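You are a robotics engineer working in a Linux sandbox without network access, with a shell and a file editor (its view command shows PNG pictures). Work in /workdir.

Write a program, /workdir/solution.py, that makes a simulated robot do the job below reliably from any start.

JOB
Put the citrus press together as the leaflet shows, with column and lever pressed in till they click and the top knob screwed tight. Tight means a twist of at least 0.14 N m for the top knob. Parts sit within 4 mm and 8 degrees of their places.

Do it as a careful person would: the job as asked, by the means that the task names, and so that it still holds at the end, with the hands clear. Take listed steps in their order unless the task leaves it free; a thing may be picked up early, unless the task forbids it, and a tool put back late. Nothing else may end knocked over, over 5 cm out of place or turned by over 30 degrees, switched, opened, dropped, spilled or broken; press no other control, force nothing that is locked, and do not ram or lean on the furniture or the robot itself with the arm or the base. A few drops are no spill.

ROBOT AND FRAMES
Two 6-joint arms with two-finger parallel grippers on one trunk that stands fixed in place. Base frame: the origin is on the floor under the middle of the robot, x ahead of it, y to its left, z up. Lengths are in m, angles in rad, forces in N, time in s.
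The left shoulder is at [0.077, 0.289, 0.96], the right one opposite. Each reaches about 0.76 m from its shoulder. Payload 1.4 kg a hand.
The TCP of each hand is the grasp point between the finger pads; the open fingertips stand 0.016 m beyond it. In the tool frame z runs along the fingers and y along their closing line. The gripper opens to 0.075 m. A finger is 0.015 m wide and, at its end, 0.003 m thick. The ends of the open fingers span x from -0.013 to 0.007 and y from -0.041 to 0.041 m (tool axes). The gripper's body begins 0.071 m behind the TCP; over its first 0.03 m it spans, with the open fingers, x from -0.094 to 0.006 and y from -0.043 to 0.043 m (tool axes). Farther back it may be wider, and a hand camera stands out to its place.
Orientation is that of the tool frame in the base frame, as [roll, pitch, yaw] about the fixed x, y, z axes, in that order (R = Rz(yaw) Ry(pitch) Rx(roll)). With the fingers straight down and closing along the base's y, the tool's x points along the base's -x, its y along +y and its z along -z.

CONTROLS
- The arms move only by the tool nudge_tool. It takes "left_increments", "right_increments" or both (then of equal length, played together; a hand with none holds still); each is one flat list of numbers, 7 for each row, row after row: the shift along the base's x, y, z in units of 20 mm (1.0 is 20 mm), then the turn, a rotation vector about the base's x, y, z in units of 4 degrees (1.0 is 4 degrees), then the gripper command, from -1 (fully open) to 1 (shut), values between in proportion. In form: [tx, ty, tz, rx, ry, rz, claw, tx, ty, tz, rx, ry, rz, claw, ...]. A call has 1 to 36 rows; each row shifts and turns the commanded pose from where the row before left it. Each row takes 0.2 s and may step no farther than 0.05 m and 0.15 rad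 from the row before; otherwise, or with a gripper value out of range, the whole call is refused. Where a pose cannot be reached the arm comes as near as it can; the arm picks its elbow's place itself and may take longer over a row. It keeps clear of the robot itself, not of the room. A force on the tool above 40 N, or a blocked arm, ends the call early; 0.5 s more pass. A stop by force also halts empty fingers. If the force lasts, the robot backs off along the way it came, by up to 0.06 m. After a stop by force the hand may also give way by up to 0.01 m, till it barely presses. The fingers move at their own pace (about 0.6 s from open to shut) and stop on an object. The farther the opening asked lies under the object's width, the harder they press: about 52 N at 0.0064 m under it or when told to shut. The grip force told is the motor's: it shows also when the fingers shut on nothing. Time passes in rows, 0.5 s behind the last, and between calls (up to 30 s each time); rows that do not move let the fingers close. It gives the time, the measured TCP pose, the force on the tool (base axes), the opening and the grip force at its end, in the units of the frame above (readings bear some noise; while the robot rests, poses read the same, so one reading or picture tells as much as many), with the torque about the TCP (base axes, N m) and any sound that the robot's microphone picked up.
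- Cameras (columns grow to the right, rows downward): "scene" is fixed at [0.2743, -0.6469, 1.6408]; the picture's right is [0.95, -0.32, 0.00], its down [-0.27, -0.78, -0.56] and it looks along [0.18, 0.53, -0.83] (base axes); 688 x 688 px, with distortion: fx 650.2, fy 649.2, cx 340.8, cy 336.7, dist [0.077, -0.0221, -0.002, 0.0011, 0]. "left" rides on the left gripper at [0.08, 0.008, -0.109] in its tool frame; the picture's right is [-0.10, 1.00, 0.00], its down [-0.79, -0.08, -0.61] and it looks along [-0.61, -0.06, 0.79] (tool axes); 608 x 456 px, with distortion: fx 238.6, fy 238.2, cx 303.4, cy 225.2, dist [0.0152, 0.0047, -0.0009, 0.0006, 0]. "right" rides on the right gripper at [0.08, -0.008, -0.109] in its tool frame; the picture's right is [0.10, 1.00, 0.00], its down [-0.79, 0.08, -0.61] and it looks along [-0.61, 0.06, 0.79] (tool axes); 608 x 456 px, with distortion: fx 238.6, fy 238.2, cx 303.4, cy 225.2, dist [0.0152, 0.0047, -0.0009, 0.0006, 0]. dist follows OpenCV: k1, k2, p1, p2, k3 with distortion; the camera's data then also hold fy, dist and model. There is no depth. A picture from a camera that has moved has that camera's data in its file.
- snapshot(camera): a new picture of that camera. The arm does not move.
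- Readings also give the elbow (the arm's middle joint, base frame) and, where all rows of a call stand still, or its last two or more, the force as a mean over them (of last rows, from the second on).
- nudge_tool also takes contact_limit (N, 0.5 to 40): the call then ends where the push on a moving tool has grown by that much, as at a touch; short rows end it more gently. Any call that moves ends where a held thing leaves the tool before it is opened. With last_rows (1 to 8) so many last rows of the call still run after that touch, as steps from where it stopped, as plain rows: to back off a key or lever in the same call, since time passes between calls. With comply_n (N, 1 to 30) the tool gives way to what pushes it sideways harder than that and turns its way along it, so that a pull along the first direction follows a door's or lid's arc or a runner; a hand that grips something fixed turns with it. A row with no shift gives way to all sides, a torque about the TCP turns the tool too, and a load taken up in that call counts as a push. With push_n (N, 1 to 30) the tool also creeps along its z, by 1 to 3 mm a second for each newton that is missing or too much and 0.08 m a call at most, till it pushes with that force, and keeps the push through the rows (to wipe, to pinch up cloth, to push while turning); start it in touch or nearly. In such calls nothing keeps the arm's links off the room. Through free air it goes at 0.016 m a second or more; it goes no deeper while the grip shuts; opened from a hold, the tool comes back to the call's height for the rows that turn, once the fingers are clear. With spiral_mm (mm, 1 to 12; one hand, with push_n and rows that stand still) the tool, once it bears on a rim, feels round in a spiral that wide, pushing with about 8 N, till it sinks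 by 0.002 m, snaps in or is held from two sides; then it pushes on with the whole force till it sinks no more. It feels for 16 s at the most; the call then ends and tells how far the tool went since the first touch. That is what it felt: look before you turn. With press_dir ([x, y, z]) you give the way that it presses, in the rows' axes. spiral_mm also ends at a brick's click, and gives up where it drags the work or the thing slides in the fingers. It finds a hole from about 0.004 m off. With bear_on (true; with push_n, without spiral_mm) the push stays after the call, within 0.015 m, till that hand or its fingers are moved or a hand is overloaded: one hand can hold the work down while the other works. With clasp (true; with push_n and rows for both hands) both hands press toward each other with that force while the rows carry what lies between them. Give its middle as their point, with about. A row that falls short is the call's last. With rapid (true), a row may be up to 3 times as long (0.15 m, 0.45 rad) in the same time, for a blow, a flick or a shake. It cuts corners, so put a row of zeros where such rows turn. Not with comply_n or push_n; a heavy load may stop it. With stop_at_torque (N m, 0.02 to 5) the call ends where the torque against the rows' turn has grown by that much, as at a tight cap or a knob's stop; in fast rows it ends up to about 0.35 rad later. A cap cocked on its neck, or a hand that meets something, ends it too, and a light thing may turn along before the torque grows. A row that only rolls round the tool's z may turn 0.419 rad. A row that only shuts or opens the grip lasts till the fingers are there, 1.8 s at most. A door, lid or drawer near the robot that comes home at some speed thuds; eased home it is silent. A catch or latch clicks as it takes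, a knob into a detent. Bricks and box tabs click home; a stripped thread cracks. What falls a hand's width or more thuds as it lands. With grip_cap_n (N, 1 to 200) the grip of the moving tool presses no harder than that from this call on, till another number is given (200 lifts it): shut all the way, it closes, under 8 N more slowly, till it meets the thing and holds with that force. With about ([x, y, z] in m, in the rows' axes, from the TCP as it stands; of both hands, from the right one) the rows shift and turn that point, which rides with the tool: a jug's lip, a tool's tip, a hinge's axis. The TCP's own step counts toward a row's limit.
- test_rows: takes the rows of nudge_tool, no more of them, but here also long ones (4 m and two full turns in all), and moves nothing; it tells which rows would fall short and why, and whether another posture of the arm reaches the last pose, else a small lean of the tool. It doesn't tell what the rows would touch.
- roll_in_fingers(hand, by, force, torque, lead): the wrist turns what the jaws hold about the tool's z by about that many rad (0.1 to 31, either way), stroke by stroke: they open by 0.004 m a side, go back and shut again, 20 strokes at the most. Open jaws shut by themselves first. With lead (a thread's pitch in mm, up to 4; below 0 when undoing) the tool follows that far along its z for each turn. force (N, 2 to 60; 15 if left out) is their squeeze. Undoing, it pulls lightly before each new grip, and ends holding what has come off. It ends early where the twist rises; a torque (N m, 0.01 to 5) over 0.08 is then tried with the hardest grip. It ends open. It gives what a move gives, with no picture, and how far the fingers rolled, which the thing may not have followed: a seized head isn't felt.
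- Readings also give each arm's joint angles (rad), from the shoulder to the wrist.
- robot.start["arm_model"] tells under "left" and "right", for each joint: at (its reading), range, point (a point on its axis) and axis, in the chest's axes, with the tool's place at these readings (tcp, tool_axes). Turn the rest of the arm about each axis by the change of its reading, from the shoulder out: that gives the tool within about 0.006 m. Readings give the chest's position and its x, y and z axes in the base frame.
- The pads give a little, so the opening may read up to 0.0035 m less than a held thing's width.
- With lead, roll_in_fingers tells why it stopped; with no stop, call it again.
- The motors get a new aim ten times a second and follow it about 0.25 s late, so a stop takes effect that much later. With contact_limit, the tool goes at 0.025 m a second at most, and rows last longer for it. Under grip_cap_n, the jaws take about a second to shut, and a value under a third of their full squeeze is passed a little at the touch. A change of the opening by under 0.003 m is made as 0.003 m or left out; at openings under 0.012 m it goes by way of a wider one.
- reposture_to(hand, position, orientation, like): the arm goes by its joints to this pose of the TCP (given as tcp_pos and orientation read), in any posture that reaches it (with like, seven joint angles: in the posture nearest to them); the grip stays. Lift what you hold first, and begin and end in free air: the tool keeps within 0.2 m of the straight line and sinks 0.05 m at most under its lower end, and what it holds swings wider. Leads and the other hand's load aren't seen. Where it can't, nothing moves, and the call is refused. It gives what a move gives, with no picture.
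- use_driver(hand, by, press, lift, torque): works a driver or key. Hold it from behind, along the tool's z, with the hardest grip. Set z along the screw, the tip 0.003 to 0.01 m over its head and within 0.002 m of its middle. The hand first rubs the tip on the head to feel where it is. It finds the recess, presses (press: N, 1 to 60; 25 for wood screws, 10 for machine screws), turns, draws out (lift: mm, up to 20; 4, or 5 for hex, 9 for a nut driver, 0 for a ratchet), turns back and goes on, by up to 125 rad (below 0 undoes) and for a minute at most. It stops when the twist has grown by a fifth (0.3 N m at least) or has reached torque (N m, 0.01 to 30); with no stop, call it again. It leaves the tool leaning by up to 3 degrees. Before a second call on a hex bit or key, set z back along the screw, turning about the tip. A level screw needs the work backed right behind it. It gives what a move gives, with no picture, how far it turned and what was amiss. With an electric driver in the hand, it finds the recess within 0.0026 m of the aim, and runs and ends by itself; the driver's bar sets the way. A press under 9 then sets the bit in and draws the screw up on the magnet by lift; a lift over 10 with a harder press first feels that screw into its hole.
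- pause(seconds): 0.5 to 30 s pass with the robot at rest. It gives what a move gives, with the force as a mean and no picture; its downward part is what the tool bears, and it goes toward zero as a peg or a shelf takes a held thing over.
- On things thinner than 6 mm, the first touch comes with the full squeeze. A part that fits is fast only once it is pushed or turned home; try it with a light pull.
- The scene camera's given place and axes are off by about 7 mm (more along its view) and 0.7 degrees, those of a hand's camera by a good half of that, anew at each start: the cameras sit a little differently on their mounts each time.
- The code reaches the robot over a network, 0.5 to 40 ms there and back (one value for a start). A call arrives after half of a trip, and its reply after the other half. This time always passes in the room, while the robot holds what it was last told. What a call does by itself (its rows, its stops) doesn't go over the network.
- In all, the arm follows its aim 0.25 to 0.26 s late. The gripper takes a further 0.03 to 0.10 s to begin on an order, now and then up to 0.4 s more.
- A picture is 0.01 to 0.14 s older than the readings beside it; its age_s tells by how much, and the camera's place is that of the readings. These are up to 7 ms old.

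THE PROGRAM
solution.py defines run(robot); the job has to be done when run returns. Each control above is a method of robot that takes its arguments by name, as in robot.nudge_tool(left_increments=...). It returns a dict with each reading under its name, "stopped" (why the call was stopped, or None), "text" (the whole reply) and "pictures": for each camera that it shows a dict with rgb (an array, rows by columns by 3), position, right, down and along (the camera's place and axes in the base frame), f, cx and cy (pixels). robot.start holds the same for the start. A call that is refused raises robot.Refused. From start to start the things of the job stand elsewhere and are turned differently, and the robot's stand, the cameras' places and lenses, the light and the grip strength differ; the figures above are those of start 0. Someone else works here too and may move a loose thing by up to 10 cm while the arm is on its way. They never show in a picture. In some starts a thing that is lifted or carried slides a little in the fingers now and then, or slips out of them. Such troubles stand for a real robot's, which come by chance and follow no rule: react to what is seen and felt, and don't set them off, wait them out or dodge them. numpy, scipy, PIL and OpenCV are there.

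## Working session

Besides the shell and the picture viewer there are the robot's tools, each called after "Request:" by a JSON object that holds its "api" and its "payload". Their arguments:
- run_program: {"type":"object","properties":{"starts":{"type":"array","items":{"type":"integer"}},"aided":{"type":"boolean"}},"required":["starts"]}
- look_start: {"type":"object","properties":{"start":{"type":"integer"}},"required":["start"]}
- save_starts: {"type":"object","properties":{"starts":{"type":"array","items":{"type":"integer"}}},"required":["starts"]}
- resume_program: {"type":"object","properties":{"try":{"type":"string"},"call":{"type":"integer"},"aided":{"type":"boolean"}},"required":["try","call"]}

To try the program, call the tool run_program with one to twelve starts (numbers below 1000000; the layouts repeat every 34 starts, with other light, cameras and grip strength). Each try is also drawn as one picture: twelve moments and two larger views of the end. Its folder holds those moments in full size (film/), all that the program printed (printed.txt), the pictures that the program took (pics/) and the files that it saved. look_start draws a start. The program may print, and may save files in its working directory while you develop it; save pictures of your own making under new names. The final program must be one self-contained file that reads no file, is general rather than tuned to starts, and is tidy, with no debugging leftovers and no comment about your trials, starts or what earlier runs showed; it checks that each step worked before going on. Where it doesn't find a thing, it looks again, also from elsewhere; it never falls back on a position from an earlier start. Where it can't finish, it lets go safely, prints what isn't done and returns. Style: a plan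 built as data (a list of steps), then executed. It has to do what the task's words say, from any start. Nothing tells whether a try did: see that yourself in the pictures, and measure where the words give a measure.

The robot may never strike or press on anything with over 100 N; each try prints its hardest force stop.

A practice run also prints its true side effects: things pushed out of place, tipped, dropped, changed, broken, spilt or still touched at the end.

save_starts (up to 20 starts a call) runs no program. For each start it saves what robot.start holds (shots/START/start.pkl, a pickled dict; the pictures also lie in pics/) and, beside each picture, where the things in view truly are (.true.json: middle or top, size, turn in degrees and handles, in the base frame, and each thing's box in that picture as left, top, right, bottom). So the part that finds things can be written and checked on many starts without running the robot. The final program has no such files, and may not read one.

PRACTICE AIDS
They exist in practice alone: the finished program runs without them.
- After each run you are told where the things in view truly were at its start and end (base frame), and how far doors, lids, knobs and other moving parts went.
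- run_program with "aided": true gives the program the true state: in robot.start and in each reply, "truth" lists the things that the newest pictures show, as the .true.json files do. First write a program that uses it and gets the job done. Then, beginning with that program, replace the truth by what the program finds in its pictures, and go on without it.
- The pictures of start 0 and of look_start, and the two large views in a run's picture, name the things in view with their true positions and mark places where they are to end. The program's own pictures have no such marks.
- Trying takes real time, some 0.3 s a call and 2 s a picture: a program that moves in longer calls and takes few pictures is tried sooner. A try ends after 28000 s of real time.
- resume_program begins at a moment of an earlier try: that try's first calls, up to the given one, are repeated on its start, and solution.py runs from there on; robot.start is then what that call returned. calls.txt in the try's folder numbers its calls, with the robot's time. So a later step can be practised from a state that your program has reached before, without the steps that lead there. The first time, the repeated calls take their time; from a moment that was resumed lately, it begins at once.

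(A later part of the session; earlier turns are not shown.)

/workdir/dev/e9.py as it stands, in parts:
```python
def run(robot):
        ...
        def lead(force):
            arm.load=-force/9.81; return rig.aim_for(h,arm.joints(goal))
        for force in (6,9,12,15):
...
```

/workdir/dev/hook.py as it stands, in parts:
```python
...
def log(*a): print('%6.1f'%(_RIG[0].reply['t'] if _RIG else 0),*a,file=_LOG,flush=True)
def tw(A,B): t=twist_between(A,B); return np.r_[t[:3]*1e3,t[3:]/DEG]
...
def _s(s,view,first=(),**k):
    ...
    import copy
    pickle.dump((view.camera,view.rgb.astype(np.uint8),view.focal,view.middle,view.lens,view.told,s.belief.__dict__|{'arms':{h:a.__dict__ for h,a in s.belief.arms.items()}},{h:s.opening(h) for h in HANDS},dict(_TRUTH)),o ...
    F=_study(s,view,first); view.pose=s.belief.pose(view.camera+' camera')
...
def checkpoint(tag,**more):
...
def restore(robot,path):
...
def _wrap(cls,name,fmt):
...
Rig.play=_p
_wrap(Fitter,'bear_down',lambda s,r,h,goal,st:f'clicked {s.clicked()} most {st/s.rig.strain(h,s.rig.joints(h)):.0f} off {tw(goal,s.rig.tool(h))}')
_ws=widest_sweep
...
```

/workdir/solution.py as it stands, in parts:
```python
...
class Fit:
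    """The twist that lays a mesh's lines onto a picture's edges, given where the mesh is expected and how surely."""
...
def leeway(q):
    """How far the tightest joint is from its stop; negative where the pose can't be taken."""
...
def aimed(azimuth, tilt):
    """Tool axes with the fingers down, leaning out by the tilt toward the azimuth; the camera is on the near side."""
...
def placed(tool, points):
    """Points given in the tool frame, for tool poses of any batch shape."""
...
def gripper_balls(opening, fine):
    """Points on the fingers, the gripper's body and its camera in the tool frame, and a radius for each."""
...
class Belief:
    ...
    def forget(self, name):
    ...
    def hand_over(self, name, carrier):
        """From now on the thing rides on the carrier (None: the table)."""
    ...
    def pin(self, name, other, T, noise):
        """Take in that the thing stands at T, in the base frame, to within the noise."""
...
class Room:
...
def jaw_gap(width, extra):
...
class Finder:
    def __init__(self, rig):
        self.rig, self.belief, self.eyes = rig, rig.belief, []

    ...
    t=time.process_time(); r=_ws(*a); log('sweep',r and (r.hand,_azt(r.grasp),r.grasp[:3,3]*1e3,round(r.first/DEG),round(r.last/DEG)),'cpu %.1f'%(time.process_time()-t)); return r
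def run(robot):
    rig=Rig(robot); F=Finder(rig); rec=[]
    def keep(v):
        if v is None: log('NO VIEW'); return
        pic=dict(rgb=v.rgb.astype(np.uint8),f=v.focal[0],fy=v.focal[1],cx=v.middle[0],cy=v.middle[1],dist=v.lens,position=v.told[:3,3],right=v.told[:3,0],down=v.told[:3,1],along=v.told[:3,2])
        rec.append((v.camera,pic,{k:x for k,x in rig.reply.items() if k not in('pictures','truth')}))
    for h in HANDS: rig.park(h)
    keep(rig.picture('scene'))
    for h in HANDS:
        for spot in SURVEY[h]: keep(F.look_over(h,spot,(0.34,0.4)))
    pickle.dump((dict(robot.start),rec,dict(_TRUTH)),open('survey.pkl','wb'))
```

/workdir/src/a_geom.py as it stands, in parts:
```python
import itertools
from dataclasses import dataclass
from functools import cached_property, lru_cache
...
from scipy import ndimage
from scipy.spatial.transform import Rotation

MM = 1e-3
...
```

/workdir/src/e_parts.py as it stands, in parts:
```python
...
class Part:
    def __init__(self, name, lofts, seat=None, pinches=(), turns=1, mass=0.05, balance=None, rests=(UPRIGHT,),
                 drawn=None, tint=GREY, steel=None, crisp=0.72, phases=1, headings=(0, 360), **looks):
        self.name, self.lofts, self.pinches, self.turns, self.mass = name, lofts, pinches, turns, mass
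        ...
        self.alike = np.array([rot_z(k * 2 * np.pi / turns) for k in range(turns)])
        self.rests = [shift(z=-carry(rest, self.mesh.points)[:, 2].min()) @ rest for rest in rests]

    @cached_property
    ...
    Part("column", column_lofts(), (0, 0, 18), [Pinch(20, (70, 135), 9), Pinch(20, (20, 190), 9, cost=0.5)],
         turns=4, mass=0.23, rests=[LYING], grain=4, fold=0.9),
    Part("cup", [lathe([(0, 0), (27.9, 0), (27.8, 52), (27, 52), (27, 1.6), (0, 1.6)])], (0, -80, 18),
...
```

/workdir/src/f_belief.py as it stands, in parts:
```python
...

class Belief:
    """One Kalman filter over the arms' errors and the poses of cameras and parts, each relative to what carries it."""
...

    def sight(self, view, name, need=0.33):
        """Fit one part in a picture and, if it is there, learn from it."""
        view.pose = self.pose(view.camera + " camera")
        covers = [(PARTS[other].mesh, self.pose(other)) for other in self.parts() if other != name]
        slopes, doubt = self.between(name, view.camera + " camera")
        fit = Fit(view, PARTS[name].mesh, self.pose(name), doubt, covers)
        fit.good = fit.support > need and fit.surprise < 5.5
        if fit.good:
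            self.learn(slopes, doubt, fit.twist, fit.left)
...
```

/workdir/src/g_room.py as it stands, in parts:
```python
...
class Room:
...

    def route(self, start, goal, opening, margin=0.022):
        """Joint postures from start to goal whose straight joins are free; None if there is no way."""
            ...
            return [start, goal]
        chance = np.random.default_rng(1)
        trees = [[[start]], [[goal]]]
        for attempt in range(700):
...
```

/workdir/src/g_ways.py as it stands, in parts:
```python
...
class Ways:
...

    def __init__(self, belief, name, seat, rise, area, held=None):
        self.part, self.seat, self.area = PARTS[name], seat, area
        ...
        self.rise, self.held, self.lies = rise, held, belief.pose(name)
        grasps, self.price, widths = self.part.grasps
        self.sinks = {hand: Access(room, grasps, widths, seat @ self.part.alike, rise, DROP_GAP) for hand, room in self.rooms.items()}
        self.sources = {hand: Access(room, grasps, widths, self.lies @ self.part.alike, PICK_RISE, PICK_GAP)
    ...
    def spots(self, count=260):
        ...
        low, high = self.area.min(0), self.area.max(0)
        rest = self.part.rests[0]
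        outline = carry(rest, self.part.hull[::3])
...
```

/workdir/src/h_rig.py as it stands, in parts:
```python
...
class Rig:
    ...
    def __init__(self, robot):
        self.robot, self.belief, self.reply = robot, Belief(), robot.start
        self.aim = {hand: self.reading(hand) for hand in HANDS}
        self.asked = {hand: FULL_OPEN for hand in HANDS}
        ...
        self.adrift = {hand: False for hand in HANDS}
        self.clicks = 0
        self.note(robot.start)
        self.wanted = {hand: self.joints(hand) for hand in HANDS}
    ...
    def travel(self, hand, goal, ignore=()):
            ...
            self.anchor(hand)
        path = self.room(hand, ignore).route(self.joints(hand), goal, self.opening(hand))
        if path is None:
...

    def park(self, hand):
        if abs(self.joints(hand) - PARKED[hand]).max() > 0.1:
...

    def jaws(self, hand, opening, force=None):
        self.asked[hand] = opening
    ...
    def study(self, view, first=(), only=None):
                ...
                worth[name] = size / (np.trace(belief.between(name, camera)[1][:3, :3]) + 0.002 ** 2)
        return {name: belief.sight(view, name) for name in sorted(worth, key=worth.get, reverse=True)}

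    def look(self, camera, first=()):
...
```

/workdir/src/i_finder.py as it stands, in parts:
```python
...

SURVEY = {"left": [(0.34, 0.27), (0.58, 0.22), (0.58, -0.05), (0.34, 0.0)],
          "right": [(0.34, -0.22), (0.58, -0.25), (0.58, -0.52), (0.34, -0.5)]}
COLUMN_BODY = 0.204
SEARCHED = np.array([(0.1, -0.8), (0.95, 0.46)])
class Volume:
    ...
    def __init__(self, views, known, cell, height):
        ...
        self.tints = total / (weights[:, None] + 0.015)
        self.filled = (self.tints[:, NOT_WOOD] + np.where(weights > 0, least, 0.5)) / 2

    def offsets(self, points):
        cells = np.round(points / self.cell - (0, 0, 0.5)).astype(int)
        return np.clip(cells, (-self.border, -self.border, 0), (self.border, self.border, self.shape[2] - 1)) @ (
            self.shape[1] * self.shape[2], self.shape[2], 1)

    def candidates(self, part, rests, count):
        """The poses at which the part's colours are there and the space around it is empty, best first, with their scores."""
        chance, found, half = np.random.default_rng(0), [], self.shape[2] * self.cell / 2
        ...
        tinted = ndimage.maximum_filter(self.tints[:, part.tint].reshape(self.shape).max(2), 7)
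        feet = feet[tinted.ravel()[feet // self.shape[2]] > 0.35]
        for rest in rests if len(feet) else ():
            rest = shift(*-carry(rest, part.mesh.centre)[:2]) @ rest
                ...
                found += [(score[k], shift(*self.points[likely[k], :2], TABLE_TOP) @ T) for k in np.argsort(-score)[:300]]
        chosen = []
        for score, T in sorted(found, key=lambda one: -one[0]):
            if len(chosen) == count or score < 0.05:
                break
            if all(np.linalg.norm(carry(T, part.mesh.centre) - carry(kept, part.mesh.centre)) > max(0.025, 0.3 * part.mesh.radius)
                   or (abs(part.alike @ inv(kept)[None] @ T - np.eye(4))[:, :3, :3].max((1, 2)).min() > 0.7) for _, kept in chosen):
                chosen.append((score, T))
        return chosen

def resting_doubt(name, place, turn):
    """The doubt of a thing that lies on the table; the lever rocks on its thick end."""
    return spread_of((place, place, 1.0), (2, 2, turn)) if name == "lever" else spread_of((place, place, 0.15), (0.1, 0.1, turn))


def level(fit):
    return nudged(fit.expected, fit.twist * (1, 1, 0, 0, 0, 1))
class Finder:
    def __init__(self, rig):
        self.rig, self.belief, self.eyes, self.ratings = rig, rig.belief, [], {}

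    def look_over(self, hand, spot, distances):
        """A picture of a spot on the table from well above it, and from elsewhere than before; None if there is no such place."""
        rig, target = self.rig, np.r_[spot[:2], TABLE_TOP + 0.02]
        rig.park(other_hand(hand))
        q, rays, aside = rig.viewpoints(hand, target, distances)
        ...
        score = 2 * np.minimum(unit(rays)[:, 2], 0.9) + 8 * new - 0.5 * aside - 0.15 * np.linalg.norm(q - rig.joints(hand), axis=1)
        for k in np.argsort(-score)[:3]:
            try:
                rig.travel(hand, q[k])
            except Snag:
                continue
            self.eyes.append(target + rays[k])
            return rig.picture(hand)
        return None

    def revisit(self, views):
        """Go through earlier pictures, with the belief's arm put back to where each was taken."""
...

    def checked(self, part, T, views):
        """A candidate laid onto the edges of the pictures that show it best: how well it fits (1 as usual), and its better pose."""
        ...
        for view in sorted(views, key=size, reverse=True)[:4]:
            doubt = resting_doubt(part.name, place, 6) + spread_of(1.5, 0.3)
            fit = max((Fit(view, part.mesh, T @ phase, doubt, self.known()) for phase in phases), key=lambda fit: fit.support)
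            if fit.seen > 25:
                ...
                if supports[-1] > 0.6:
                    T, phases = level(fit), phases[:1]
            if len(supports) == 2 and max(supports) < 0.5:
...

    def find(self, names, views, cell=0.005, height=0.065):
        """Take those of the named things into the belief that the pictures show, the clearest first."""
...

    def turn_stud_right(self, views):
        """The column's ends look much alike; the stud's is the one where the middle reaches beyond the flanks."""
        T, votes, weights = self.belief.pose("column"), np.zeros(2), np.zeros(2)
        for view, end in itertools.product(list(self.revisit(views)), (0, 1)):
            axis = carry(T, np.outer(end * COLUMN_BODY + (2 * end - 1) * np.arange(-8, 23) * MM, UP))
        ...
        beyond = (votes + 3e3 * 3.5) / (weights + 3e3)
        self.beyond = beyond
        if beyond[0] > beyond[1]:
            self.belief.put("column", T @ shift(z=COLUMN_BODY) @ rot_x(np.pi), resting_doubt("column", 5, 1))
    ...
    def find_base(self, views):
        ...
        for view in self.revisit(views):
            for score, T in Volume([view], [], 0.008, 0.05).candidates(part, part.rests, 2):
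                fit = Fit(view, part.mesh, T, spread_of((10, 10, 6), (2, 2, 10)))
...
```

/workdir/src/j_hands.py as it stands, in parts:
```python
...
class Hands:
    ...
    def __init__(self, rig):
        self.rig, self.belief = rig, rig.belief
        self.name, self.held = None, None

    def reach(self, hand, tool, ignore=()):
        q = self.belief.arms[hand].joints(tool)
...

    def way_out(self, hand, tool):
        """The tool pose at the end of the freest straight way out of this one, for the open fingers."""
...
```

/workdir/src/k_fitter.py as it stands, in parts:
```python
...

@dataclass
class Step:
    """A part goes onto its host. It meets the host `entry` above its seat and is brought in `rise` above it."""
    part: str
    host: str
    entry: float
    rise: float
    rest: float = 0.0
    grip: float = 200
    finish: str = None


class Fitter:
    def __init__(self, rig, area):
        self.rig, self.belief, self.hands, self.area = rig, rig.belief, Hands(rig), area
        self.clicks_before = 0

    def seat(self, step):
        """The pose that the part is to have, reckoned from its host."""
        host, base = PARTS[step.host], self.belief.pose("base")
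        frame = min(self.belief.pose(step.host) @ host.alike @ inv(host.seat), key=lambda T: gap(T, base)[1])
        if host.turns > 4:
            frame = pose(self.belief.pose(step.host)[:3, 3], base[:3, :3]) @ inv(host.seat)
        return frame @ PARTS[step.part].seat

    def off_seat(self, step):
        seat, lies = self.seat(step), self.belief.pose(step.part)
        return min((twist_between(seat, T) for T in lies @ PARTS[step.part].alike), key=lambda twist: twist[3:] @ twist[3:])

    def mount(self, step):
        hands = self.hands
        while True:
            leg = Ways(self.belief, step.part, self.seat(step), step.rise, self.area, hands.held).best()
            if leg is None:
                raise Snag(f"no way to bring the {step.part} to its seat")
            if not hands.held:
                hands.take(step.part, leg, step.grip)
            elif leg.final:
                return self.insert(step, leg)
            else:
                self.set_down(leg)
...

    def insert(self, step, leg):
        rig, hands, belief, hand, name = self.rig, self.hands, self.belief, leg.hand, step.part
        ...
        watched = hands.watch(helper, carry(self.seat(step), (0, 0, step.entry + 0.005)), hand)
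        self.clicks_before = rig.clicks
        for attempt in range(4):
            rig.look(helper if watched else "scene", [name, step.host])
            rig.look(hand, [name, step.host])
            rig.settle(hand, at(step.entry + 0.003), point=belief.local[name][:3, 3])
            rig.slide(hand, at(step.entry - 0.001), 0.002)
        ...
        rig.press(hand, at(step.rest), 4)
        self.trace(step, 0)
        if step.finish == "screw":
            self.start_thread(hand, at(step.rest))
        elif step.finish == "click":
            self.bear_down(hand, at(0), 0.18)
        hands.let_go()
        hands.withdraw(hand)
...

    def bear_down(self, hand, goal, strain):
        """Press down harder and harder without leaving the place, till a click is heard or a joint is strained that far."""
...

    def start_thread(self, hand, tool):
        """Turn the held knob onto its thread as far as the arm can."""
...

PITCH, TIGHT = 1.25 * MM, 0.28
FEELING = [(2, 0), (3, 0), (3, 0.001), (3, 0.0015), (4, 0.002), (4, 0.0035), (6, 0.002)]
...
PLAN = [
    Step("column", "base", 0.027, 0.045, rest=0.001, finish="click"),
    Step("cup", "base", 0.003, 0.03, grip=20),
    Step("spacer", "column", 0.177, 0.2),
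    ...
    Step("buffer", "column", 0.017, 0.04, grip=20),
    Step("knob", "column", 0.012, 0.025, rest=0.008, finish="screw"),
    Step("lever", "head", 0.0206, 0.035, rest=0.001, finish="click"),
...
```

```bash
cd /workdir && cp -r src dev/src_ctx5 && python - <<'EOF'
import re
def sub(f,a,b,n=1):
    s=open(f).read(); assert s.count(a)>=1,(f,a); open(f,'w').write(s.replace(a,b) if n==0 else s.replace(a,b,n))
sub('src/a_geom.py','from scipy.spatial.transform','from scipy.spatial import ConvexHull\nfrom scipy.spatial.transform')
sub('src/e_parts.py','''drawn=None, tint=GREY, steel=None, crisp=0.72, phases=1, headings=(0, 360), **looks):''',
'''drawn=None, tint=GREY, steel=None, crisp=0.72, phases=1, headings=(0, 360), **looks):''')
sub('src/e_parts.py','''balance=None, rests=(UPRIGHT,),''','''balance=None, rest=UPRIGHT,''')
sub('src/e_parts.py','''        self.rests = [shift(z=-carry(rest, self.mesh.points)[:, 2].min()) @ rest for rest in rests]
''','''        self.rest = self.grounded(rest)

    def grounded(self, T):
        return shift(z=-carry(T, self.mesh.points)[:, 2].min()) @ T

    @cached_property
    def falls(self):
        """All the poses in which the part can come to rest, its usual one first."""
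        faces = ConvexHull(np.vstack([ring for rings in self.lofts for ring in rings]) * MM - self.balance).equations
        feet = -faces[:, 3:] * faces[:, :3]
        stable = faces[(feet @ faces[:, :3].T + faces[:, 3]).max(1) < 1e-7]
        poses = [self.rest]
        for down in stable[np.argsort(-stable[:, 3]), :3]:
            if all((self.alike[:, :3, :3] @ down @ -T[2, :3]).max() < np.cos(25 * DEG) for T in poses):
                poses.append(self.grounded(pose(axes=Rotation.align_vectors([-UP], [down])[0].as_matrix())))
        return poses
''')
sub('src/e_parts.py','rests=[LYING]','rest=LYING',0)
sub('src/g_ways.py','rest = self.part.rests[0]','rest = self.part.rest')
EOF
cd dev && python - <<'EOF'
from lib import *
for n,p in PARTS.items():
    print(n,[(np.round(T[2,:3],2).tolist(),round(carry(T,p.balance)[2]*1e3)) for T in p.falls])
EOF
```

```text
base [([0.0, 0.0, 1.0], 22), ([0.0, 0.21, -0.98], 14)]
column [([1.0, 0.0, 0.0], 10), ([0.0, 0.0, 1.0], 108), ([-0.0, 0.0, -1.0], 108)]
cup [([0.0, 0.0, 1.0], 26), ([-0.0, 0.0, -1.0], 26), ([0.97, -0.26, -0.0], 28)]
spacer [([0.0, 0.0, 1.0], 20), ([1.0, 0.0, 0.0], 15), ([-0.0, 0.0, -1.0], 20), ([-0.71, 0.71, 0.0], 20)]
ring arm [([0.0, 0.0, 1.0], 11), ([0.0, 0.07, -1.0], 14), ([0.97, -0.23, 0.0], 32), ([-0.97, -0.23, 0.0], 32), ([0.0, -1.0, 0.0], 59), ([-0.09, 1.0, 0.0], 81)]
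funnel [([0.0, 0.0, 1.0], 21), ([-0.0, 0.0, -1.0], 21), ([-0.54, -0.38, 0.76], 25)]
strainer [([0.0, 0.0, 1.0], 21), ([0.32, 0.32, -0.89], 19)]
spring [([0.0, 0.0, 1.0], 24), ([0.57, -0.82, -0.0], 17), ([-0.0, 0.0, -1.0], 24)]
head [([0.0, 0.0, 1.0], 20), ([0.0, 0.06, -1.0], 23), ([0.88, 0.03, -0.48], 31), ([0.99, -0.16, -0.0], 33), ([0.0, -1.0, 0.0], 60), ([-0.43, -0.89, -0.15], 63)]
buffer [([0.0, 0.0, 1.0], 8), ([-0.0, 0.0, -1.0], 8), ([1.0, 0.0, 0.0], 17), ([-0.71, -0.71, 0.0], 23)]
knob [([0.0, 0.0, 1.0], 12), ([-0.0, 0.0, -1.0], 12), ([0.07, -0.8, 0.6], 17), ([-0.42, -0.91, 0.0], 18), ([0.33, 0.72, -0.61], 20)]
lever [([1.0, 0.0, 0.0], 11), ([0.0, 0.0, 1.0], 71), ([-0.0, 0.0, -1.0], 71)]
leaflet [([0.0, 0.0, 1.0], 132), ([0.0, 0.89, -0.46], 0), ([0.0, -0.98, -0.21], 94), ([1.0, 0.0, 0.0], 210), ([-1.0, 0.0, 0.0], 210)]
```

```bash
cd /workdir && python - <<'EOF'
def sub(f,a,b,n=1):
    s=open(f).read(); assert s.count(a)>=1,(f,a); open(f,'w').write(s.replace(a,b) if n==0 else s.replace(a,b,n))
sub('src/e_parts.py','''        faces = ConvexHull(np.vstack([ring for rings in self.lofts for ring in rings]) * MM - self.balance).equations
        feet = -faces[:, 3:] * faces[:, :3]
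        stable = faces[(feet @ faces[:, :3].T + faces[:, 3]).max(1) < 1e-7]
        poses = [self.rest]
        for down in stable[np.argsort(-stable[:, 3]), :3]:
            if all((self.alike[:, :3, :3] @ down @ -T[2, :3]).max() < np.cos(25 * DEG) for T in poses):
                poses.append(self.grounded(pose(axes=Rotation.align_vectors([-UP], [down])[0].as_matrix())))
        return poses
''','''        faces = ConvexHull(np.vstack([ring for rings in self.lofts for ring in rings]) * MM - self.balance).equations
        downs, heights, poses = faces[:, :3], -faces[:, 3], [self.rest]
        for down, height in sorted(zip(downs, heights), key=lambda face: face[1]):
            if (height < heights[downs @ down > np.cos(35 * DEG)].min() + 1e-4 and height < 0.035
                    and all((self.alike[:, :3, :3] @ down @ -T[2, :3]).max() < np.cos(25 * DEG) for T in poses)):
                poses.append(self.grounded(pose(axes=Rotation.align_vectors([-UP], [down])[0].as_matrix())))
        return poses
''')
EOF
cd dev && python - <<'EOF'
from lib import *
for n,p in PARTS.items():
    print(n,[(np.round(T[2,:3],2).tolist(),round(carry(T,p.balance)[2]*1e3)) for T in p.falls])
EOF
```

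```text
base [([0.0, 0.0, 1.0], 22), ([0.0, 0.21, -0.98], 14)]
column [([1.0, 0.0, 0.0], 10)]
cup [([0.0, 0.0, 1.0], 26), ([-0.0, 0.0, -1.0], 26), ([0.97, -0.26, -0.0], 28)]
spacer [([0.0, 0.0, 1.0], 20), ([1.0, 0.0, 0.0], 15), ([-0.0, 0.0, -1.0], 20)]
ring arm [([0.0, 0.0, 1.0], 11), ([0.0, 0.07, -1.0], 14), ([-0.97, -0.23, 0.0], 32), ([0.97, -0.23, 0.0], 32)]
funnel [([0.0, 0.0, 1.0], 21), ([-0.0, 0.0, -1.0], 21), ([-0.54, -0.38, 0.76], 25)]
strainer [([0.0, 0.0, 1.0], 21), ([0.32, 0.32, -0.89], 19)]
spring [([0.0, 0.0, 1.0], 24), ([0.57, -0.82, -0.0], 17), ([-0.0, 0.0, -1.0], 24)]
head [([0.0, 0.0, 1.0], 20), ([0.0, 0.06, -1.0], 23)]
buffer [([0.0, 0.0, 1.0], 8), ([-0.0, 0.0, -1.0], 8), ([0.0, -1.0, 0.0], 17)]
knob [([0.0, 0.0, 1.0], 12), ([-0.0, 0.0, -1.0], 12), ([0.07, -0.8, 0.6], 17), ([0.26, 0.97, -0.0], 18), ([0.33, 0.72, -0.61], 20)]
lever [([1.0, 0.0, 0.0], 11)]
leaflet [([0.0, 0.0, 1.0], 132), ([0.0, 0.89, -0.46], 0)]
```

```bash
cd /workdir && python - <<'EOF'
def sub(f,a,b,n=1):
    s=open(f).read(); assert s.count(a)>=1,(f,a); open(f,'w').write(s.replace(a,b) if n==0 else s.replace(a,b,n))
# ---- belief
sub('src/f_belief.py','''class Belief:''','''def resting_doubt(name, place, turn):
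    """The doubt of a thing that lies on the table; the lever rocks on its thick end."""
    return spread_of((place, place, 1.0), (2, 2, turn)) if name == "lever" else spread_of((place, place, 0.15), (0.1, 0.1, turn))


class Belief:''')
sub('src/f_belief.py','''    def sight(self, view, name, need=0.33):
        """Fit one part in a picture and, if it is there, learn from it."""
        view.pose = self.pose(view.camera + " camera")
        covers = [(PARTS[other].mesh, self.pose(other)) for other in self.parts() if other != name]
        slopes, doubt = self.between(name, view.camera + " camera")
        fit = Fit(view, PARTS[name].mesh, self.pose(name), doubt, covers)
        fit.good = fit.support > need and fit.surprise < 5.5
''','''    def in_fingers(self, name, shifts, turns):
        """A doubt of a held part that is given about the TCP and in the tool's axes."""
        tool = self.pose(self.carrier[name])
        change = lever_arm(self.pose(name)[:3, 3] - tool[:3, 3]) @ np.kron(np.eye(2), tool[:3, :3])
        return change @ spread_of(shifts, turns) @ change.T

    def sight(self, view, name, need=0.33):
        """Fit one part in a picture and, if it is there, learn from it. It may have slid in the fingers or on the table."""
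        part, camera, held = PARTS[name], view.camera + " camera", self.carrier[name] in HANDS
        view.pose = self.pose(camera)
        covers = [(PARTS[other].mesh, self.pose(other)) for other in self.parts() if other != name]
        slopes, doubt = self.between(name, camera)
        fit = Fit(view, part.mesh, self.pose(name), doubt, covers)
        if fit.seen > 40 and (held or (self.carrier[name] is None and fit.support < 0.7 * part.crisp)):
            slack = self.in_fingers(name, (6, 0.1, 6), (0.5, 10, 0.5)) if held else resting_doubt(name, 9, 7)
            slid = Fit(view, part.mesh, self.pose(name), doubt + slack, covers)
            if slid.seen > 40 and slid.support > max(0.75 * part.crisp, fit.support + (0.07 if held else 0.18)):
                self.loosen(name, slack)
                fit, (slopes, doubt) = slid, self.between(name, camera)
        fit.good = fit.support > need and fit.surprise < 5.5
''')
# ---- rig
sub('src/h_rig.py','''        self.clicks = 0
''','''        self.clicks, self.missed = 0, dict.fromkeys(PARTS, 0)
''')
sub('src/h_rig.py','''        return {name: belief.sight(view, name) for name in sorted(worth, key=worth.get, reverse=True)}
''','''        fits = {name: belief.sight(view, name) for name in sorted(worth, key=worth.get, reverse=True)}
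        for name, fit in fits.items():
            self.missed[name] = 0 if fit.support > 0.6 * PARTS[name].crisp else self.missed[name] + (fit.seen > 40 and not fit.good)
        return fits
''')
sub('src/h_rig.py','''    def jaws(self, hand''','''    def jab(self, hand, goal, force):
        """One short push down on the spot; a lasting strain of that size would count as a blocked arm."""
        arm, aims = self.belief.arms[hand], []
        for share in (0.5, 1, 0.5, 0):
            arm.load = arm.mass - share * force / 9.81
            aims.append(self.aim_for(hand, self.wanted[hand] if goal is None else arm.joints(goal)))
        return self.play(hand, aims)

    def jaws(self, hand''')
sub('src/h_rig.py','''self.wanted[hand] if goal is None else arm.joints(goal)''','''arm.joints(goal)''')
sub('src/g_room.py','''        chance = np.random.default_rng(1)
        trees''','''        trees''')
sub('src/g_room.py','''    def route(self, start, goal, opening, margin=0.022):''','''    def route(self, start, goal, opening, chance, margin=0.022):''')
sub('src/h_rig.py','''route(self.joints(hand), goal, self.opening(hand))''','''route(self.joints(hand), goal, self.opening(hand), self.chance)''')
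sub('src/h_rig.py','''        self.robot, self.belief, self.reply = robot, Belief(), robot.start
''','''        self.robot, self.belief, self.reply, self.chance = robot, Belief(), robot.start, np.random.default_rng(1)
''')
# ---- ways
sub('src/g_ways.py','''    def __init__(self, belief, name, seat, rise, area, held=None):''','''    def __init__(self, belief, name, seat, rise, area, held=None, shunned=()):''')
sub('src/g_ways.py','''        grasps, self.price, widths = self.part.grasps
''','''        grasps, price, widths = self.part.grasps
        self.price = price + sum(0.5 * (widths == leg.width) * (abs(grasps - leg.grasp).max((1, 2)) < 0.3) for leg in shunned)
''')
# ---- finder
s=open('src/i_finder.py').read()
a=s.index('def resting_doubt'); b=s.index('def level(fit)')
s=s[:a]+s[b:]
s=s.replace('''SURVEY = {"left": [(0.34, 0.27), (0.58, 0.22), (0.58, -0.05), (0.34, 0.0)],
          "right": [(0.34, -0.22), (0.58, -0.25), (0.58, -0.52), (0.34, -0.5)]}
''','''SURVEY = [("left", (0.34, 0.27)), ("left", (0.58, 0.22)), ("left", (0.58, -0.05)), ("left", (0.34, 0.0)),
          ("right", (0.34, -0.22)), ("right", (0.58, -0.25)), ("right", (0.58, -0.52)), ("right", (0.34, -0.5))]
''')
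s=s.replace('''        self.filled = (self.tints[:, NOT_WOOD] + np.where(weights > 0, least, 0.5)) / 2
''','''        self.filled = (self.tints[:, NOT_WOOD] + np.where(weights > 0, least, 0.5)) / 2
        wood = ((weights > 0) & (total[:, NOT_WOOD] < 0.3 * weights)).reshape(self.shape)[..., 0]
        wood = ndimage.binary_opening(wood, iterations=2)
        self.table = np.zeros(wood.shape, np.uint8)
        if wood.any():
            cv2.fillConvexPoly(self.table, cv2.convexHull(np.argwhere(wood)[:, ::-1].astype(np.int32)), 1)
''')
s=s.replace('''        feet = feet[tinted.ravel()[feet // self.shape[2]] > 0.35]
''','''        feet = feet[(tinted * (self.table if part.pinches else 1)).ravel()[feet // self.shape[2]] > 0.35]
''')
s=s.replace('''self.rig, self.belief, self.eyes, self.ratings = rig, rig.belief, [], {}''','''self.rig, self.belief, self.eyes = rig, rig.belief, []''')
s=s.replace('''        """A picture of a spot on the table from well above it, and from elsewhere than before; None if there is no such place."""
        rig, target = self.rig, np.r_[spot[:2], TABLE_TOP + 0.02]
''','''        """A picture of a spot from well above it, and from elsewhere than before; None if there is no such place."""
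        rig, target = self.rig, np.r_[spot, TABLE_TOP + 0.02][:3]
''')
s=s.replace('''    def revisit(self, views):''','''    def tour(self, stops, distances):
        """A picture of the whole scene, and one of each spot by the hand that is named with it."""
        for hand in HANDS:
            self.rig.park(hand)
        views = [self.rig.picture("scene")] + [self.look_over(hand, spot, distances) for hand, spot in stops]
        return [view for view in views if view is not None and view.tints is not None]

    def close_ups(self, spot):
        near, far = nearer_first(spot)
        return self.tour([(far, spot), (near, spot), (near, spot)], (0.24, 0.3, 0.36))

    def missing(self):
        return [name for name in PARTS if name not in self.belief.local]

    def search(self, views=(), fallen=()):
        """Look till nothing is missing: in the given pictures first, then all over the table, from new places each time."""
        for attempt in range(not views, 4):
            views = self.tour(SURVEY, (0.34, 0.4) if attempt < 2 else (0.27, 0.34)) if attempt else views
            if "base" in self.missing():
                self.find_base(views)
            if "leaflet" in self.missing() and "base" in self.belief.local:
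                self.find(["leaflet"], views, cell=0.008, height=0.03)
            if "base" in self.belief.local:
                self.find([name for name in self.missing() if name != "leaflet"], views, fallen)
            if not self.missing():
                return
        raise Snag("not found: " + ", ".join(self.missing()))

    def revisit(self, views):''')
s=s.replace('''    def checked(self, part, T, views):''','''    def checked(self, part, T, views, on_table=True):''')
s=s.replace('''            doubt = resting_doubt(part.name, place, 6) + spread_of(1.5, 0.3)
''','''            doubt = resting_doubt(part.name, place, 6) + spread_of(1.5, 0.3) if on_table else spread_of((2, 2, 5), (3, 3, 5))
''')
s=s.replace('''T, phases = level(fit), phases[:1]''','''T, phases = level(fit) if on_table else fit.pose, phases[:1]''')
a=s.index('    def find(self, names'); b=s.index('    def turn_stud_right')
s=s[:a]+'''    def find(self, names, views, fallen=(), cell=0.005, height=0.065):
        """Take those of the named things into the belief that the pictures show, the clearest first."""
        found, before = [], None
        while len(found) not in (before, len(names)):
            volume, before = Volume(list(self.revisit(views)), self.known(), cell, height), len(found)
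            many = len(names) - before > 3 and not found
            options = [(*self.checked(part, T, views), part.name) for part in map(PARTS.get, names) if part.name not in found
                       for rest in (part.falls if part.name in fallen else [part.rest])
                       for T in volume.candidates(part, rest, 6 if many else 8)]
            for rating, T, name in sorted(options, key=lambda option: -option[0]):
                if rating > (0.85 if many else 0.68) and name not in found and not self.overlaps(PARTS[name], T):
                    self.admit(name, T, rating)
                    found.append(name)
        for view in self.revisit(views):
            self.rig.study(view, only=found)
        if "column" in found:
            self.turn_stud_right(views)

    def admit(self, name, T, rating):
        self.belief.put(name, T, resting_doubt(name, 5, 90 if len(PARTS[name].phases) > 1 else 4))
        self.rig.missed[name] = 0

    def find_among(self, name, poses, views):
        """Take a part into the belief if the pictures show it near one of the poses; tells whether they do."""
        views = list(self.revisit(views))
        rating, T = max((self.checked(PARTS[name], T, views, False) for T in poses), key=lambda option: option[0])
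        if rating > 0.72:
            self.belief.put(name, T, spread_of(3, 3))
            for view in self.revisit(views):
                self.rig.study(view, [name], only=[name])
        return rating > 0.72

'''+s[b:]
s=s.replace('''        T, votes, weights = self.belief.pose("column"), np.zeros(2), np.zeros(2)
''','''        for tip in carry(self.belief.pose("column"), np.outer((0, COLUMN_BODY), UP)):
            view = self.look_over(nearer_first(tip)[0], tip, (0.22, 0.27, 0.33))
            if view is not None and view.tints is not None:
                self.rig.study(view, ["column"])
                views = [*views, view]
        T, votes, weights = self.belief.pose("column"), np.zeros(2), np.zeros(2)
''')
s=s.replace('''        self.beyond = beyond
''','''        log('stud',beyond,weights)
''')
s=s.replace('''    def candidates(self, part, rests, count):
        """The poses at which the part's colours are there and the space around it is empty, best first, with their scores."""''',
'''    def candidates(self, part, rest, count):
        """The poses at which the part's colours are there and the space around it is empty, best first."""''')
a=s.index('        for rest in rests if len(feet)'); b=s.index('        chosen = []\n        for score')
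body=s[a:b].split('\n')[1:]
s=s[:a]+'\n'.join(l[4:] for l in body)+s[b:]
s=s.replace('''            if all(np.linalg.norm(carry(T, part.mesh.centre) - carry(kept, part.mesh.centre)) > max(0.025, 0.3 * part.mesh.radius)
                   or (abs(part.alike @ inv(kept)[None] @ T - np.eye(4))[:, :3, :3].max((1, 2)).min() > 0.7) for _, kept in chosen):
                chosen.append((score, T))''','''            if all(np.linalg.norm(carry(T, part.mesh.centre) - carry(kept, part.mesh.centre)) > max(0.025, 0.3 * part.mesh.radius)
                   or (abs(part.alike @ inv(kept)[None] @ T - np.eye(4))[:, :3, :3].max((1, 2)).min() > 0.7) for kept in chosen):
                chosen.append(T)''')
s=s.replace('''for score, T in Volume([view], [], 0.008, 0.05).candidates(part, part.rests, 2):''','''for T in Volume([view], [], 0.008, 0.05).candidates(part, part.rest, 2):''')
s=s.replace('''def level(fit):''','''def nearer_first(spot):
    return sorted(HANDS, key=lambda hand: np.linalg.norm(SHOULDER[hand] - spot))


def level(fit):''')
s+='''
    def calibrate(self, hand):
        """Look at the base from two quite different postures, to learn how this arm's readings are off."""
        rig, centre = self.rig, carry(self.belief.pose("base"), PARTS["base"].mesh.centre)
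        rig.park(other_hand(hand))
        for liking in (-1, 1):
            q, rays, aside = rig.viewpoints(hand, centre, (0.28, 0.34))
            score = (liking * np.linalg.norm(q - rig.joints(hand), axis=1) - 0.3 * aside - 3 * np.maximum(0.6 - unit(rays)[:, 2], 0)
                     - 9 * (self.belief.arms[hand].tool(q)[:, 2, 3] < TABLE_TOP + 0.12))
            if rig.travel_to_any(hand, q[np.argsort(-score)]) is not None:
                rig.look(hand)
'''
s=s.replace('''        for k in np.argsort(-score)[:3]:
            try:
                rig.travel(hand, q[k])
            except Snag:
                continue
            self.eyes.append(target + rays[k])
            return rig.picture(hand)
        return None
''','''        if rig.travel_to_any(hand, q[np.argsort(-score)]) is None:
            return None
        self.eyes.append(self.belief.pose(hand + " camera")[:3, 3])
        return rig.picture(hand)
''')
s=s.replace('rig.travel_to_any(hand, q[np.argsort(-score)]) is not None','rig.travel_to_best(hand, q, score)').replace('rig.travel_to_any(hand, q[np.argsort(-score)]) is None','not rig.travel_to_best(hand, q, score)')
open('src/i_finder.py','w').write(s)
sub('src/h_rig.py','''    def park(self, hand):''','''    def travel_to_best(self, hand, postures, scores):
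        """Go to the best of the postures that can be got to; tells whether one could."""
        for q in postures[np.argsort(-scores)[:3]]:
            try:
                self.travel(hand, q)
                return True
            except Snag:
                continue
        return False

    def park(self, hand):''')
EOF
sed -n '/def candidates/,/return chosen/p' src/i_finder.py
```

```text
    def candidates(self, part, rest, count):
        """The poses at which the part's colours are there and the space around it is empty, best first."""
        chance, found, half = np.random.default_rng(0), [], self.shape[2] * self.cell / 2
        feet = self.inner[::self.shape[2]]
        tinted = ndimage.maximum_filter(self.tints[:, part.tint].reshape(self.shape).max(2), 7)
        feet = feet[(tinted * (self.table if part.pinches else 1)).ravel()[feet // self.shape[2]] > 0.35]
        rest = shift(*-carry(rest, part.mesh.centre)[:2]) @ rest
        inside, outside = (chance.permutation(points[abs(carry(rest, points)[:, 2] - half) < half + slack])[:140]
                           for points, slack in ((part.hull, 0.002), (part.halo, 0)))
        turns = part.turns if abs(rest[2, 2]) > 0.99 else 1
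        for yaw in np.arange(*part.headings / turns - (0, 0.01), np.clip(0.011 / part.mesh.radius, 0.08, 0.4)):
            T = rot_z(yaw) @ rest
            there = feet[:, None] + self.offsets(carry(T, inside))
            likely = feet[self.tints[there[:, :16], part.tints(inside[:16])].mean(1) > 0.3]
            score = (self.tints[likely[:, None] + self.offsets(carry(T, inside)), part.tints(inside)].mean(1)
                     - self.filled[likely[:, None] + self.offsets(carry(T, outside))].mean(1))
            found += [(score[k], shift(*self.points[likely[k], :2], TABLE_TOP) @ T) for k in np.argsort(-score)[:300]]
        chosen = []
        for score, T in sorted(found, key=lambda one: -one[0]):
            if len(chosen) == count or score < 0.05:
                break
            if all(np.linalg.norm(carry(T, part.mesh.centre) - carry(kept, part.mesh.centre)) > max(0.025, 0.3 * part.mesh.radius)
                   or (abs(part.alike @ inv(kept)[None] @ T - np.eye(4))[:, :3, :3].max((1, 2)).min() > 0.7) for kept in chosen):
                chosen.append(T)
        return chosen
```

```bash
cd /workdir && python - <<'EOF'
def sub(f,a,b,n=1):
    s=open(f).read(); assert s.count(a)>=1,(f,a); open(f,'w').write(s.replace(a,b) if n==0 else s.replace(a,b,n))
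s=open('src/j_hands.py').read()
a=s.index('    def in_fingers'); b=s.index('    def way_out')
s=s[:a]+'''    def roomiest(self, hand, tool, width):
        """The opening with which the fingers pass down to a grasp with the most room."""
        room, tools = self.rig.room(hand), np.array([raised(tool, height) for height in np.linspace(0, 0.03, 5)])

        def worth(opening):
            points, radii = gripper_balls(round(opening, 3), True)
            return min(room.to_things(placed(tools, points), radii).min(), 0.008) - 0.03 * opening

        return max((jaw_gap(width, extra) for extra in (0.01, 0.014, 0.018, 0.024)), key=worth)

    def take(self, name, leg, force):
        rig, belief, hand = self.rig, self.belief, leg.hand

        def grasp(height=0.0):
            return raised(belief.pose(name) @ leg.variant @ leg.grasp, height)

        rig.park(other_hand(hand))
        rig.jaws(hand, self.roomiest(hand, grasp(), leg.width), 200)
        self.reach(hand, grasp(PICK_RISE))
        for height, margin, within in ((0.025, 3.0, 0.002), (0.0, 1.0, 0.0015)):
            belief.loosen(name, spread_of((margin, margin, 0), (0, 0, margin * (PARTS[name].turns < 9))))
            fit = rig.look(hand, [name]).get(name)
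            if fit and fit.seen > 30 and fit.support < 0.55 * PARTS[name].crisp:
                raise Snag(f"the {name} is not where it was")
            ended = rig.slide(hand, grasp(height))
            if ended:
                raise Snag(ended)
            rig.settle(hand, grasp(height), within, 0.0015 + height / 5, tries=3)
        if gap(rig.tool(hand), grasp())[0] > 0.005:
            raise Snag(f"the fingers do not get round the {name}")
        rig.jaws(hand, 0.0, force)
        if not max(leg.width - 0.005, 0.0005) < rig.opening(hand) < leg.width + 0.003:
            raise Snag(f"the fingers did not close on the {name}")
        self.name, self.held, self.origin = name, leg, belief.pose(name) @ leg.variant
        belief.hand_over(name, hand)
        belief.loosen(name, belief.in_fingers(name, (0.5, 3, 0.5), (3, 1, 3)))
        belief.pin(name, hand, rig.tool(hand) @ inv(leg.variant @ leg.grasp), belief.in_fingers(name, (50, 0.3, 50), (0.7, 50, 0.7)))
        belief.arms[hand].mass = PARTS[name].mass
        rig.slide(hand, grasp(PICK_RISE))
        self.look_at_held()

    def holds(self):
        return self.held is not None and self.rig.opening(self.held.hand) > max(self.held.width - 0.007, 0.0005)

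    def check_hold(self):
        if not self.holds():
            raise Snag(f"the {self.name} slipped out of the fingers")

    def look_at_held(self):
        self.check_hold()
        self.belief.loosen(self.name, self.belief.in_fingers(self.name, (1.5, 0.1, 1.5), (0.3, 2.5, 0.3)))
        self.rig.look(self.held.hand, [self.name])

    def tool_for(self, goal):
        self.check_hold()
        return goal @ inv(self.belief.local[self.name] @ self.held.variant)

    def set_down(self, goal):
        rig, hand, name, variant = self.rig, self.held.hand, self.name, self.held.variant
        self.reach(hand, self.tool_for(raised(goal, 0.04)))
        self.look_at_held()
        rig.slide(hand, self.tool_for(raised(goal, 0.008)))
        rig.settle(hand, self.tool_for(raised(goal, 0.005)), 0.003, 0.0015, tries=3)
        rig.slide(hand, self.tool_for(raised(goal, -0.005)), 0.004)
        self.let_go()
        self.belief.put(name, goal @ inv(variant), resting_doubt(name, 4, 4))
        self.withdraw(hand)
        rig.look(hand, [name])

    def let_go(self):
        rig, hand = self.rig, self.held.hand
        self.belief.hand_over(self.name, None)
        self.belief.arms[hand].mass = 0.0
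        rig.slide(hand, rig.tool(hand))
        rig.jaws(hand, jaw_gap(self.held.width, PICK_GAP), 200)
        self.name, self.held = None, None

    def give_up(self):
        """The held part is gone from the fingers."""
        self.belief.forget(self.name)
        self.belief.arms[self.held.hand].mass = 0.0
        self.name, self.held = None, None

    def free(self, hand):
        """Open the fingers if they are shut on something, and get them away from whatever is near."""
        rig = self.rig
        if rig.asked[hand] == 0:
            rig.jaws(hand, jaw_gap(rig.opening(hand), PICK_GAP), 200)
        if rig.room(hand, alone=True).clearance(rig.joints(hand), rig.opening(hand)) < 0.015:
            self.withdraw(hand)

'''+s[b:]
s=s.replace('''        self.name, self.held = None, None

    def reach''','''        self.name, self.held, self.origin = None, None, None

    def reach''')
s=s.replace('''        for k in np.argsort(-score)[:3]:
            try:
                rig.travel(hand, q[k])
                return True
            except Snag:
                continue
        return False
''','''        return rig.travel_to_best(hand, q, score)
''')
open('src/j_hands.py','w').write(s)

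s=open('src/k_fitter.py').read()
a=s.index('@dataclass'); b=s.index('    def seat(self')
s=s[:a]+'''@dataclass
class Handle:
    """Where a standing part is pinched to press it in: a height on it, the point of the tool that goes there, the opening."""
    height: float
    point: tuple
    opening: float


@dataclass
class Step:
    """A part goes onto its host. It meets the host `entry` above its seat, is brought in `rise` above it and comes to rest at
    `rest` before it is pressed in by its handle or screwed down."""
    part: str
    host: str
    entry: float
    rise: float
    rest: float = 0.0
    grip: float = 200
    handle: Handle = None
    screwed: bool = False


class Fitter:
    def __init__(self, rig):
        self.rig, self.belief, self.hands, self.finder = rig, rig.belief, Hands(rig), Finder(rig)
        self.area, self.clicks_before, self.tried = None, 0, []

    def carry_out(self, step):
        """Do one step, and after a snag take stock and try anew."""
        self.tried, snagged = [], False
        for attempt in range(ATTEMPTS):
            try:
                if snagged:
                    self.take_stock(step)
                self.get_bearings(step)
                if self.hands.held or not self.seated(step):
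                    self.mount(step)
                if step.handle and not self.clicked():
                    self.press_home(step)
                if step.screwed:
                    self.screw(step)
                return self.belief.hand_over(step.part, step.host)
            except Snag as snag:
                print(f"{step.part}: {snag}")
                log('SNAG',snag)
                snagged = True
        raise Snag(f"the {step.part} could not be mounted")

    def get_bearings(self, step):
        """Find all things, at first and whenever one of them is no longer seen where it was."""
        rig, belief, finder = self.rig, self.belief, self.finder
        if self.area is None:
            finder.search()
            self.area = cv2.convexHull(np.vstack([carry(belief.pose(name), PARTS[name].hull)[:, :2] for name in PARTS
                                                  if name != "leaflet"]).astype(np.float32))[:, 0]
            for hand in HANDS:
                finder.calibrate(hand)
        if not self.hands.held:
            finder.search()
            rig.look("scene")
            for name in belief.parts(None):
                if rig.missed[name] > 1 and name != "base" and not (name == step.part and self.seated(step)):
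                    spot = carry(belief.pose(name), PARTS[name].mesh.centre)
                    log('doubted',name)
                    belief.forget(name)
                    finder.search(finder.close_ups(spot), [name])

    def take_stock(self, step):
        """After a snag: get the hands free and find out where the part has got to."""
        rig, hands, belief, name = self.rig, self.hands, self.belief, step.part
        for hand in HANDS:
            rig.anchor(hand)
        if hands.holds():
            return rig.park(other_hand(hands.held.hand))
        last = belief.pose(name) if name in belief.local else None
        if hands.held:
            hands.give_up()
        for hand in HANDS:
            hands.free(hand)
        if last is None or self.area is None:
            return
        seat = self.seat(step)
        belief.forget(name)
        on_host = np.linalg.norm(last[:2, 3] - seat[:2, 3]) < 0.02
        views = self.finder.close_ups(carry(seat, PARTS[name].mesh.centre) if on_host else
                                      np.r_[carry(last, PARTS[name].mesh.centre)[:2], TABLE_TOP + 0.02])
        heights = np.arange(step.rest, min(last[2, 3] - seat[2, 3], step.entry) + 0.012, 0.012)
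        if not (on_host and self.finder.find_among(name, [last] + [raised(seat, height) for height in heights], views)):
            self.finder.search(views, [name])

'''+s[b:]
a=s.index('    def mount(self'); b=s.index('    def insert(self')
s=s[:a]+'''    def seated(self, step):
        off = self.off_seat(step)
        return np.linalg.norm(off[:2]) < 0.0035 and -0.004 < off[2] < step.rest + 0.0035 and np.linalg.norm(off[3:]) < 7 * DEG

    def mount(self, step):
        """Take the part and bring it to its seat, by way of the table if no one grasp will do."""
        rig, hands = self.rig, self.hands
        while True:
            off = self.off_seat(step)
            if hands.held and np.linalg.norm(off[:2]) < 0.015 and off[2] < step.rise - 0.005:
                rig.slide(hands.held.hand, raised(rig.tool(hands.held.hand), step.rise - off[2]), 0.007)
            ways = Ways(self.belief, step.part, self.seat(step), step.rise, self.area, hands.held, self.tried)
            worn = hands.held and sum(leg is hands.held for leg in self.tried) > 2
            leg = (worn and ways.by_table()) or ways.best()
            if leg is None:
                raise Snag(f"no way to bring the {step.part} to its seat")
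            self.tried.append(hands.held or leg)
            if not hands.held:
                hands.take(step.part, leg, step.grip)
            elif leg.final:
                return self.insert(step, leg)
            else:
                hands.set_down(leg.goal)

'''+s[b:]
s=s.replace('''        if step.finish == "screw":
            self.start_thread(hand, at(step.rest))
        elif step.finish == "click":
            self.bear_down(hand, at(0), 0.18)
''','''        if step.screwed:
            self.start_thread(hand, at(step.rest))
        elif step.handle:
            self.bear_down(hand, 21, 0.003)
''')
s=s.replace('''        self.trace(step, 0)
        belief.hand_over(name, step.host)
''','''        self.trace(step, 0)
        if not self.seated(step) or rig.missed[name] > 1:
            raise Snag(f"the {name} is not on its seat")
''')
s=s.replace('''        for attempt in range(4):
            rig.look(helper if watched else "scene", [name, step.host])
''','''        for attempt in range(4):
            hands.check_hold()
            rig.look(helper if watched else "scene", [name, step.host])
''')
a=s.index('    def bear_down'); b=s.index('    def start_thread')
s=s[:a]+'''    def bear_down(self, hand, most, give):
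        """Push down harder and harder till a click is heard, the part slides in the fingers or the arm is strained too far."""
        rig, goal = self.rig, self.rig.tool(hand)
        for force in np.arange(9, min(most, 0.36 / rig.strain(hand, rig.joints(hand))), 3.7):
            if self.clicked() or rig.tool(hand)[2, 3] < goal[2, 3] - give - 0.002:
                break
            rig.jab(hand, goal, force)
            log('jab',force,tw(goal,rig.tool(hand)),self.clicked())

    def press_home(self, step):
        """Pinch a part that stands loose in its socket from above, and press it in."""
        rig, hands, belief, name, handle = self.rig, self.hands, self.belief, step.part, step.handle
        spot, options = carry(belief.pose(name), (0, 0, handle.height)), []
        for hand in HANDS:
            room = rig.room(hand, alone=True)
            for tilt, turn in itertools.product(np.arange(10, 91, 5) * DEG, np.arange(-90, 91, 15) * DEG):
                axes = aimed(np.arctan2(*(spot - SHOULDER[hand])[1::-1]) + turn, tilt)
                tool = pose(spot - axes @ handle.point, axes)
                q = room.arm.joints(np.array([tool, raised(tool, 0.03)]))
                if leeway(q).min() > 0.2 and room.clearance(q, handle.opening, True).min() > 0.001:
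                    options.append((rig.strain(hand, q[0]) * rig.chance.uniform(1, 1.2) + 0.001 * abs(turn), hand, tool))
        if not options:
            raise Snag(f"no way to press the {name} in")
        _, hand, tool = min(options, key=lambda option: option[0])
        grasp = inv(belief.pose(name)) @ tool
        rig.park(other_hand(hand))
        rig.jaws(hand, handle.opening, 200)
        hands.enter(hand, belief.pose(name) @ grasp, [name])
        rig.settle(hand, belief.pose(name) @ grasp, 0.001, tries=4)
        rig.jaws(hand, 0.0)
        self.bear_down(hand, 48, 0.007)
        rig.jaws(hand, handle.opening)
        hands.withdraw(hand)
        rig.look(hand, [name])
        if not self.clicked():
            raise Snag(f"the {name} does not click")

'''+s[b:]
s=s.replace('PITCH, TIGHT = 1.25 * MM, 0.28','PITCH, TIGHT, ATTEMPTS = 1.25 * MM, 0.28, 8')
s=s.replace('''rest=0.001, finish="click"),
    Step("cup"''','''rest=0.001, handle=Handle(0.211, (0.003, 0, 0.012), 0.022)),
    Step("cup"''').replace('''rest=0.001, finish="click"),
]''','''rest=0.001, handle=Handle(0.108, (-0.003, 0, 0.004), 0.04)),
]''').replace('finish="screw"','screwed=True')
s=s.replace('''        self.clicks_before = rig.clicks
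        for attempt''','''        self.clicks_before = rig.clicks
        for attempt''')
s=s.replace('''    def carry_out(self, step):''','''    def stand_back(self):
        """Put back what is still held, and get both hands clear."""
        rig, hands = self.rig, self.hands
        with suppress(Snag):
            if hands.holds():
                hands.set_down(hands.origin)
        for hand in HANDS:
            with suppress(Snag):
                if not (hands.holds() and hands.held.hand == hand):
                    hands.free(hand)
                    rig.park(hand)

    def carry_out(self, step):''')
s+='''

def run(robot):
    fitter, left = Fitter(Rig(robot)), list(PLAN)
    try:
        while left:
            fitter.carry_out(left[0])
            left.pop(0)
    except Snag as snag:
        print(f"Stopped: {snag}. Not mounted: {', '.join(step.part for step in left)}.")
    fitter.stand_back()
'''
open('src/k_fitter.py','w').write(s)
sub('src/a_geom.py','from dataclasses','from contextlib import suppress\nfrom dataclasses')
sub('src/i_finder.py','''        for attempt in range(not views, 4):
            views =''','''        for attempt in range(not views, 4):
            if not self.missing():
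                return
            views =''')
sub('src/i_finder.py','''            if not self.missing():
                return
        raise Snag("not found: " + ", ".join(self.missing()))''','''        if self.missing():
            raise Snag("not found: " + ", ".join(self.missing()))''')

# dev hook
sub('dev/hook.py','''_wrap(Fitter,'bear_down',lambda s,r,h,goal,st:f'clicked {s.clicked()} most {st/s.rig.strain(h,s.rig.joints(h)):.0f} off {tw(goal,s.rig.tool(h))}')''',
'''_wrap(Finder,'admit',lambda s,r,name,T,rating:f'{name} {rating:.2f} {carry(T,PARTS[name].mesh.centre)*1e3} up {T[2,:3]}')
_wrap(Finder,'find_among',lambda s,r,name,*a:f'{name} {r}')
_wrap(Finder,'search',lambda s,r,*a:'done' if a or not hasattr(s,'_once') and not setattr(s,'_once',1) else None)
_wrap(Ways,'by_table',lambda s,r:r and f'{s.part.name} {r.hand} cost {r.cost:.1f}')
_co=Fitter.carry_out
def _c(s,step):
    log('=====',step.part); _co(s,step); log('DONE',step.part,'off',s.off_seat(step)*[1e3,1e3,1e3,57,57,57]); checkpoint(step.part,area=s.area,done=PLAN.index(step)+1,eyes=s.finder.eyes,clicks_before=s.clicks_before)
Fitter.carry_out=_c
def run(robot):
    done=0
    if robot.start['t']>1:
        f=open('/workdir/dev/cp').read().split(); rig,more=restore(robot,f'/workdir/runs/{f[0]}/cp_{f[1]}.pkl'); fitter=Fitter(rig)
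        fitter.area,done,fitter.finder.eyes,fitter.clicks_before=more['area'],more['done'],more['eyes'],more['clicks_before']
    else: fitter=Fitter(Rig(robot))
    left=PLAN[done:]
    try:
        while left: fitter.carry_out(left[0]); left.pop(0)
    except Snag as snag: print(f"Stopped: {snag}. Not mounted: {', '.join(step.part for step in left)}."); log('STOPPED',snag)
    except Exception:
        import traceback; log(traceback.format_exc()); raise
    fitter.stand_back(); log('END cpu',round(time.process_time()),'wall',round(time.time()-_T0),'calls',_N[0])''')
sub('dev/hook.py','''    pickle.dump((view.camera,view.rgb.astype(np.uint8),''','''    pickle.dump((view.camera,view.rgb.astype(np.uint8),''')
EOF
python dev/build.py hook && python -m pyflakes solution.py 2>/dev/null | head
```

```text
2424 lines
```

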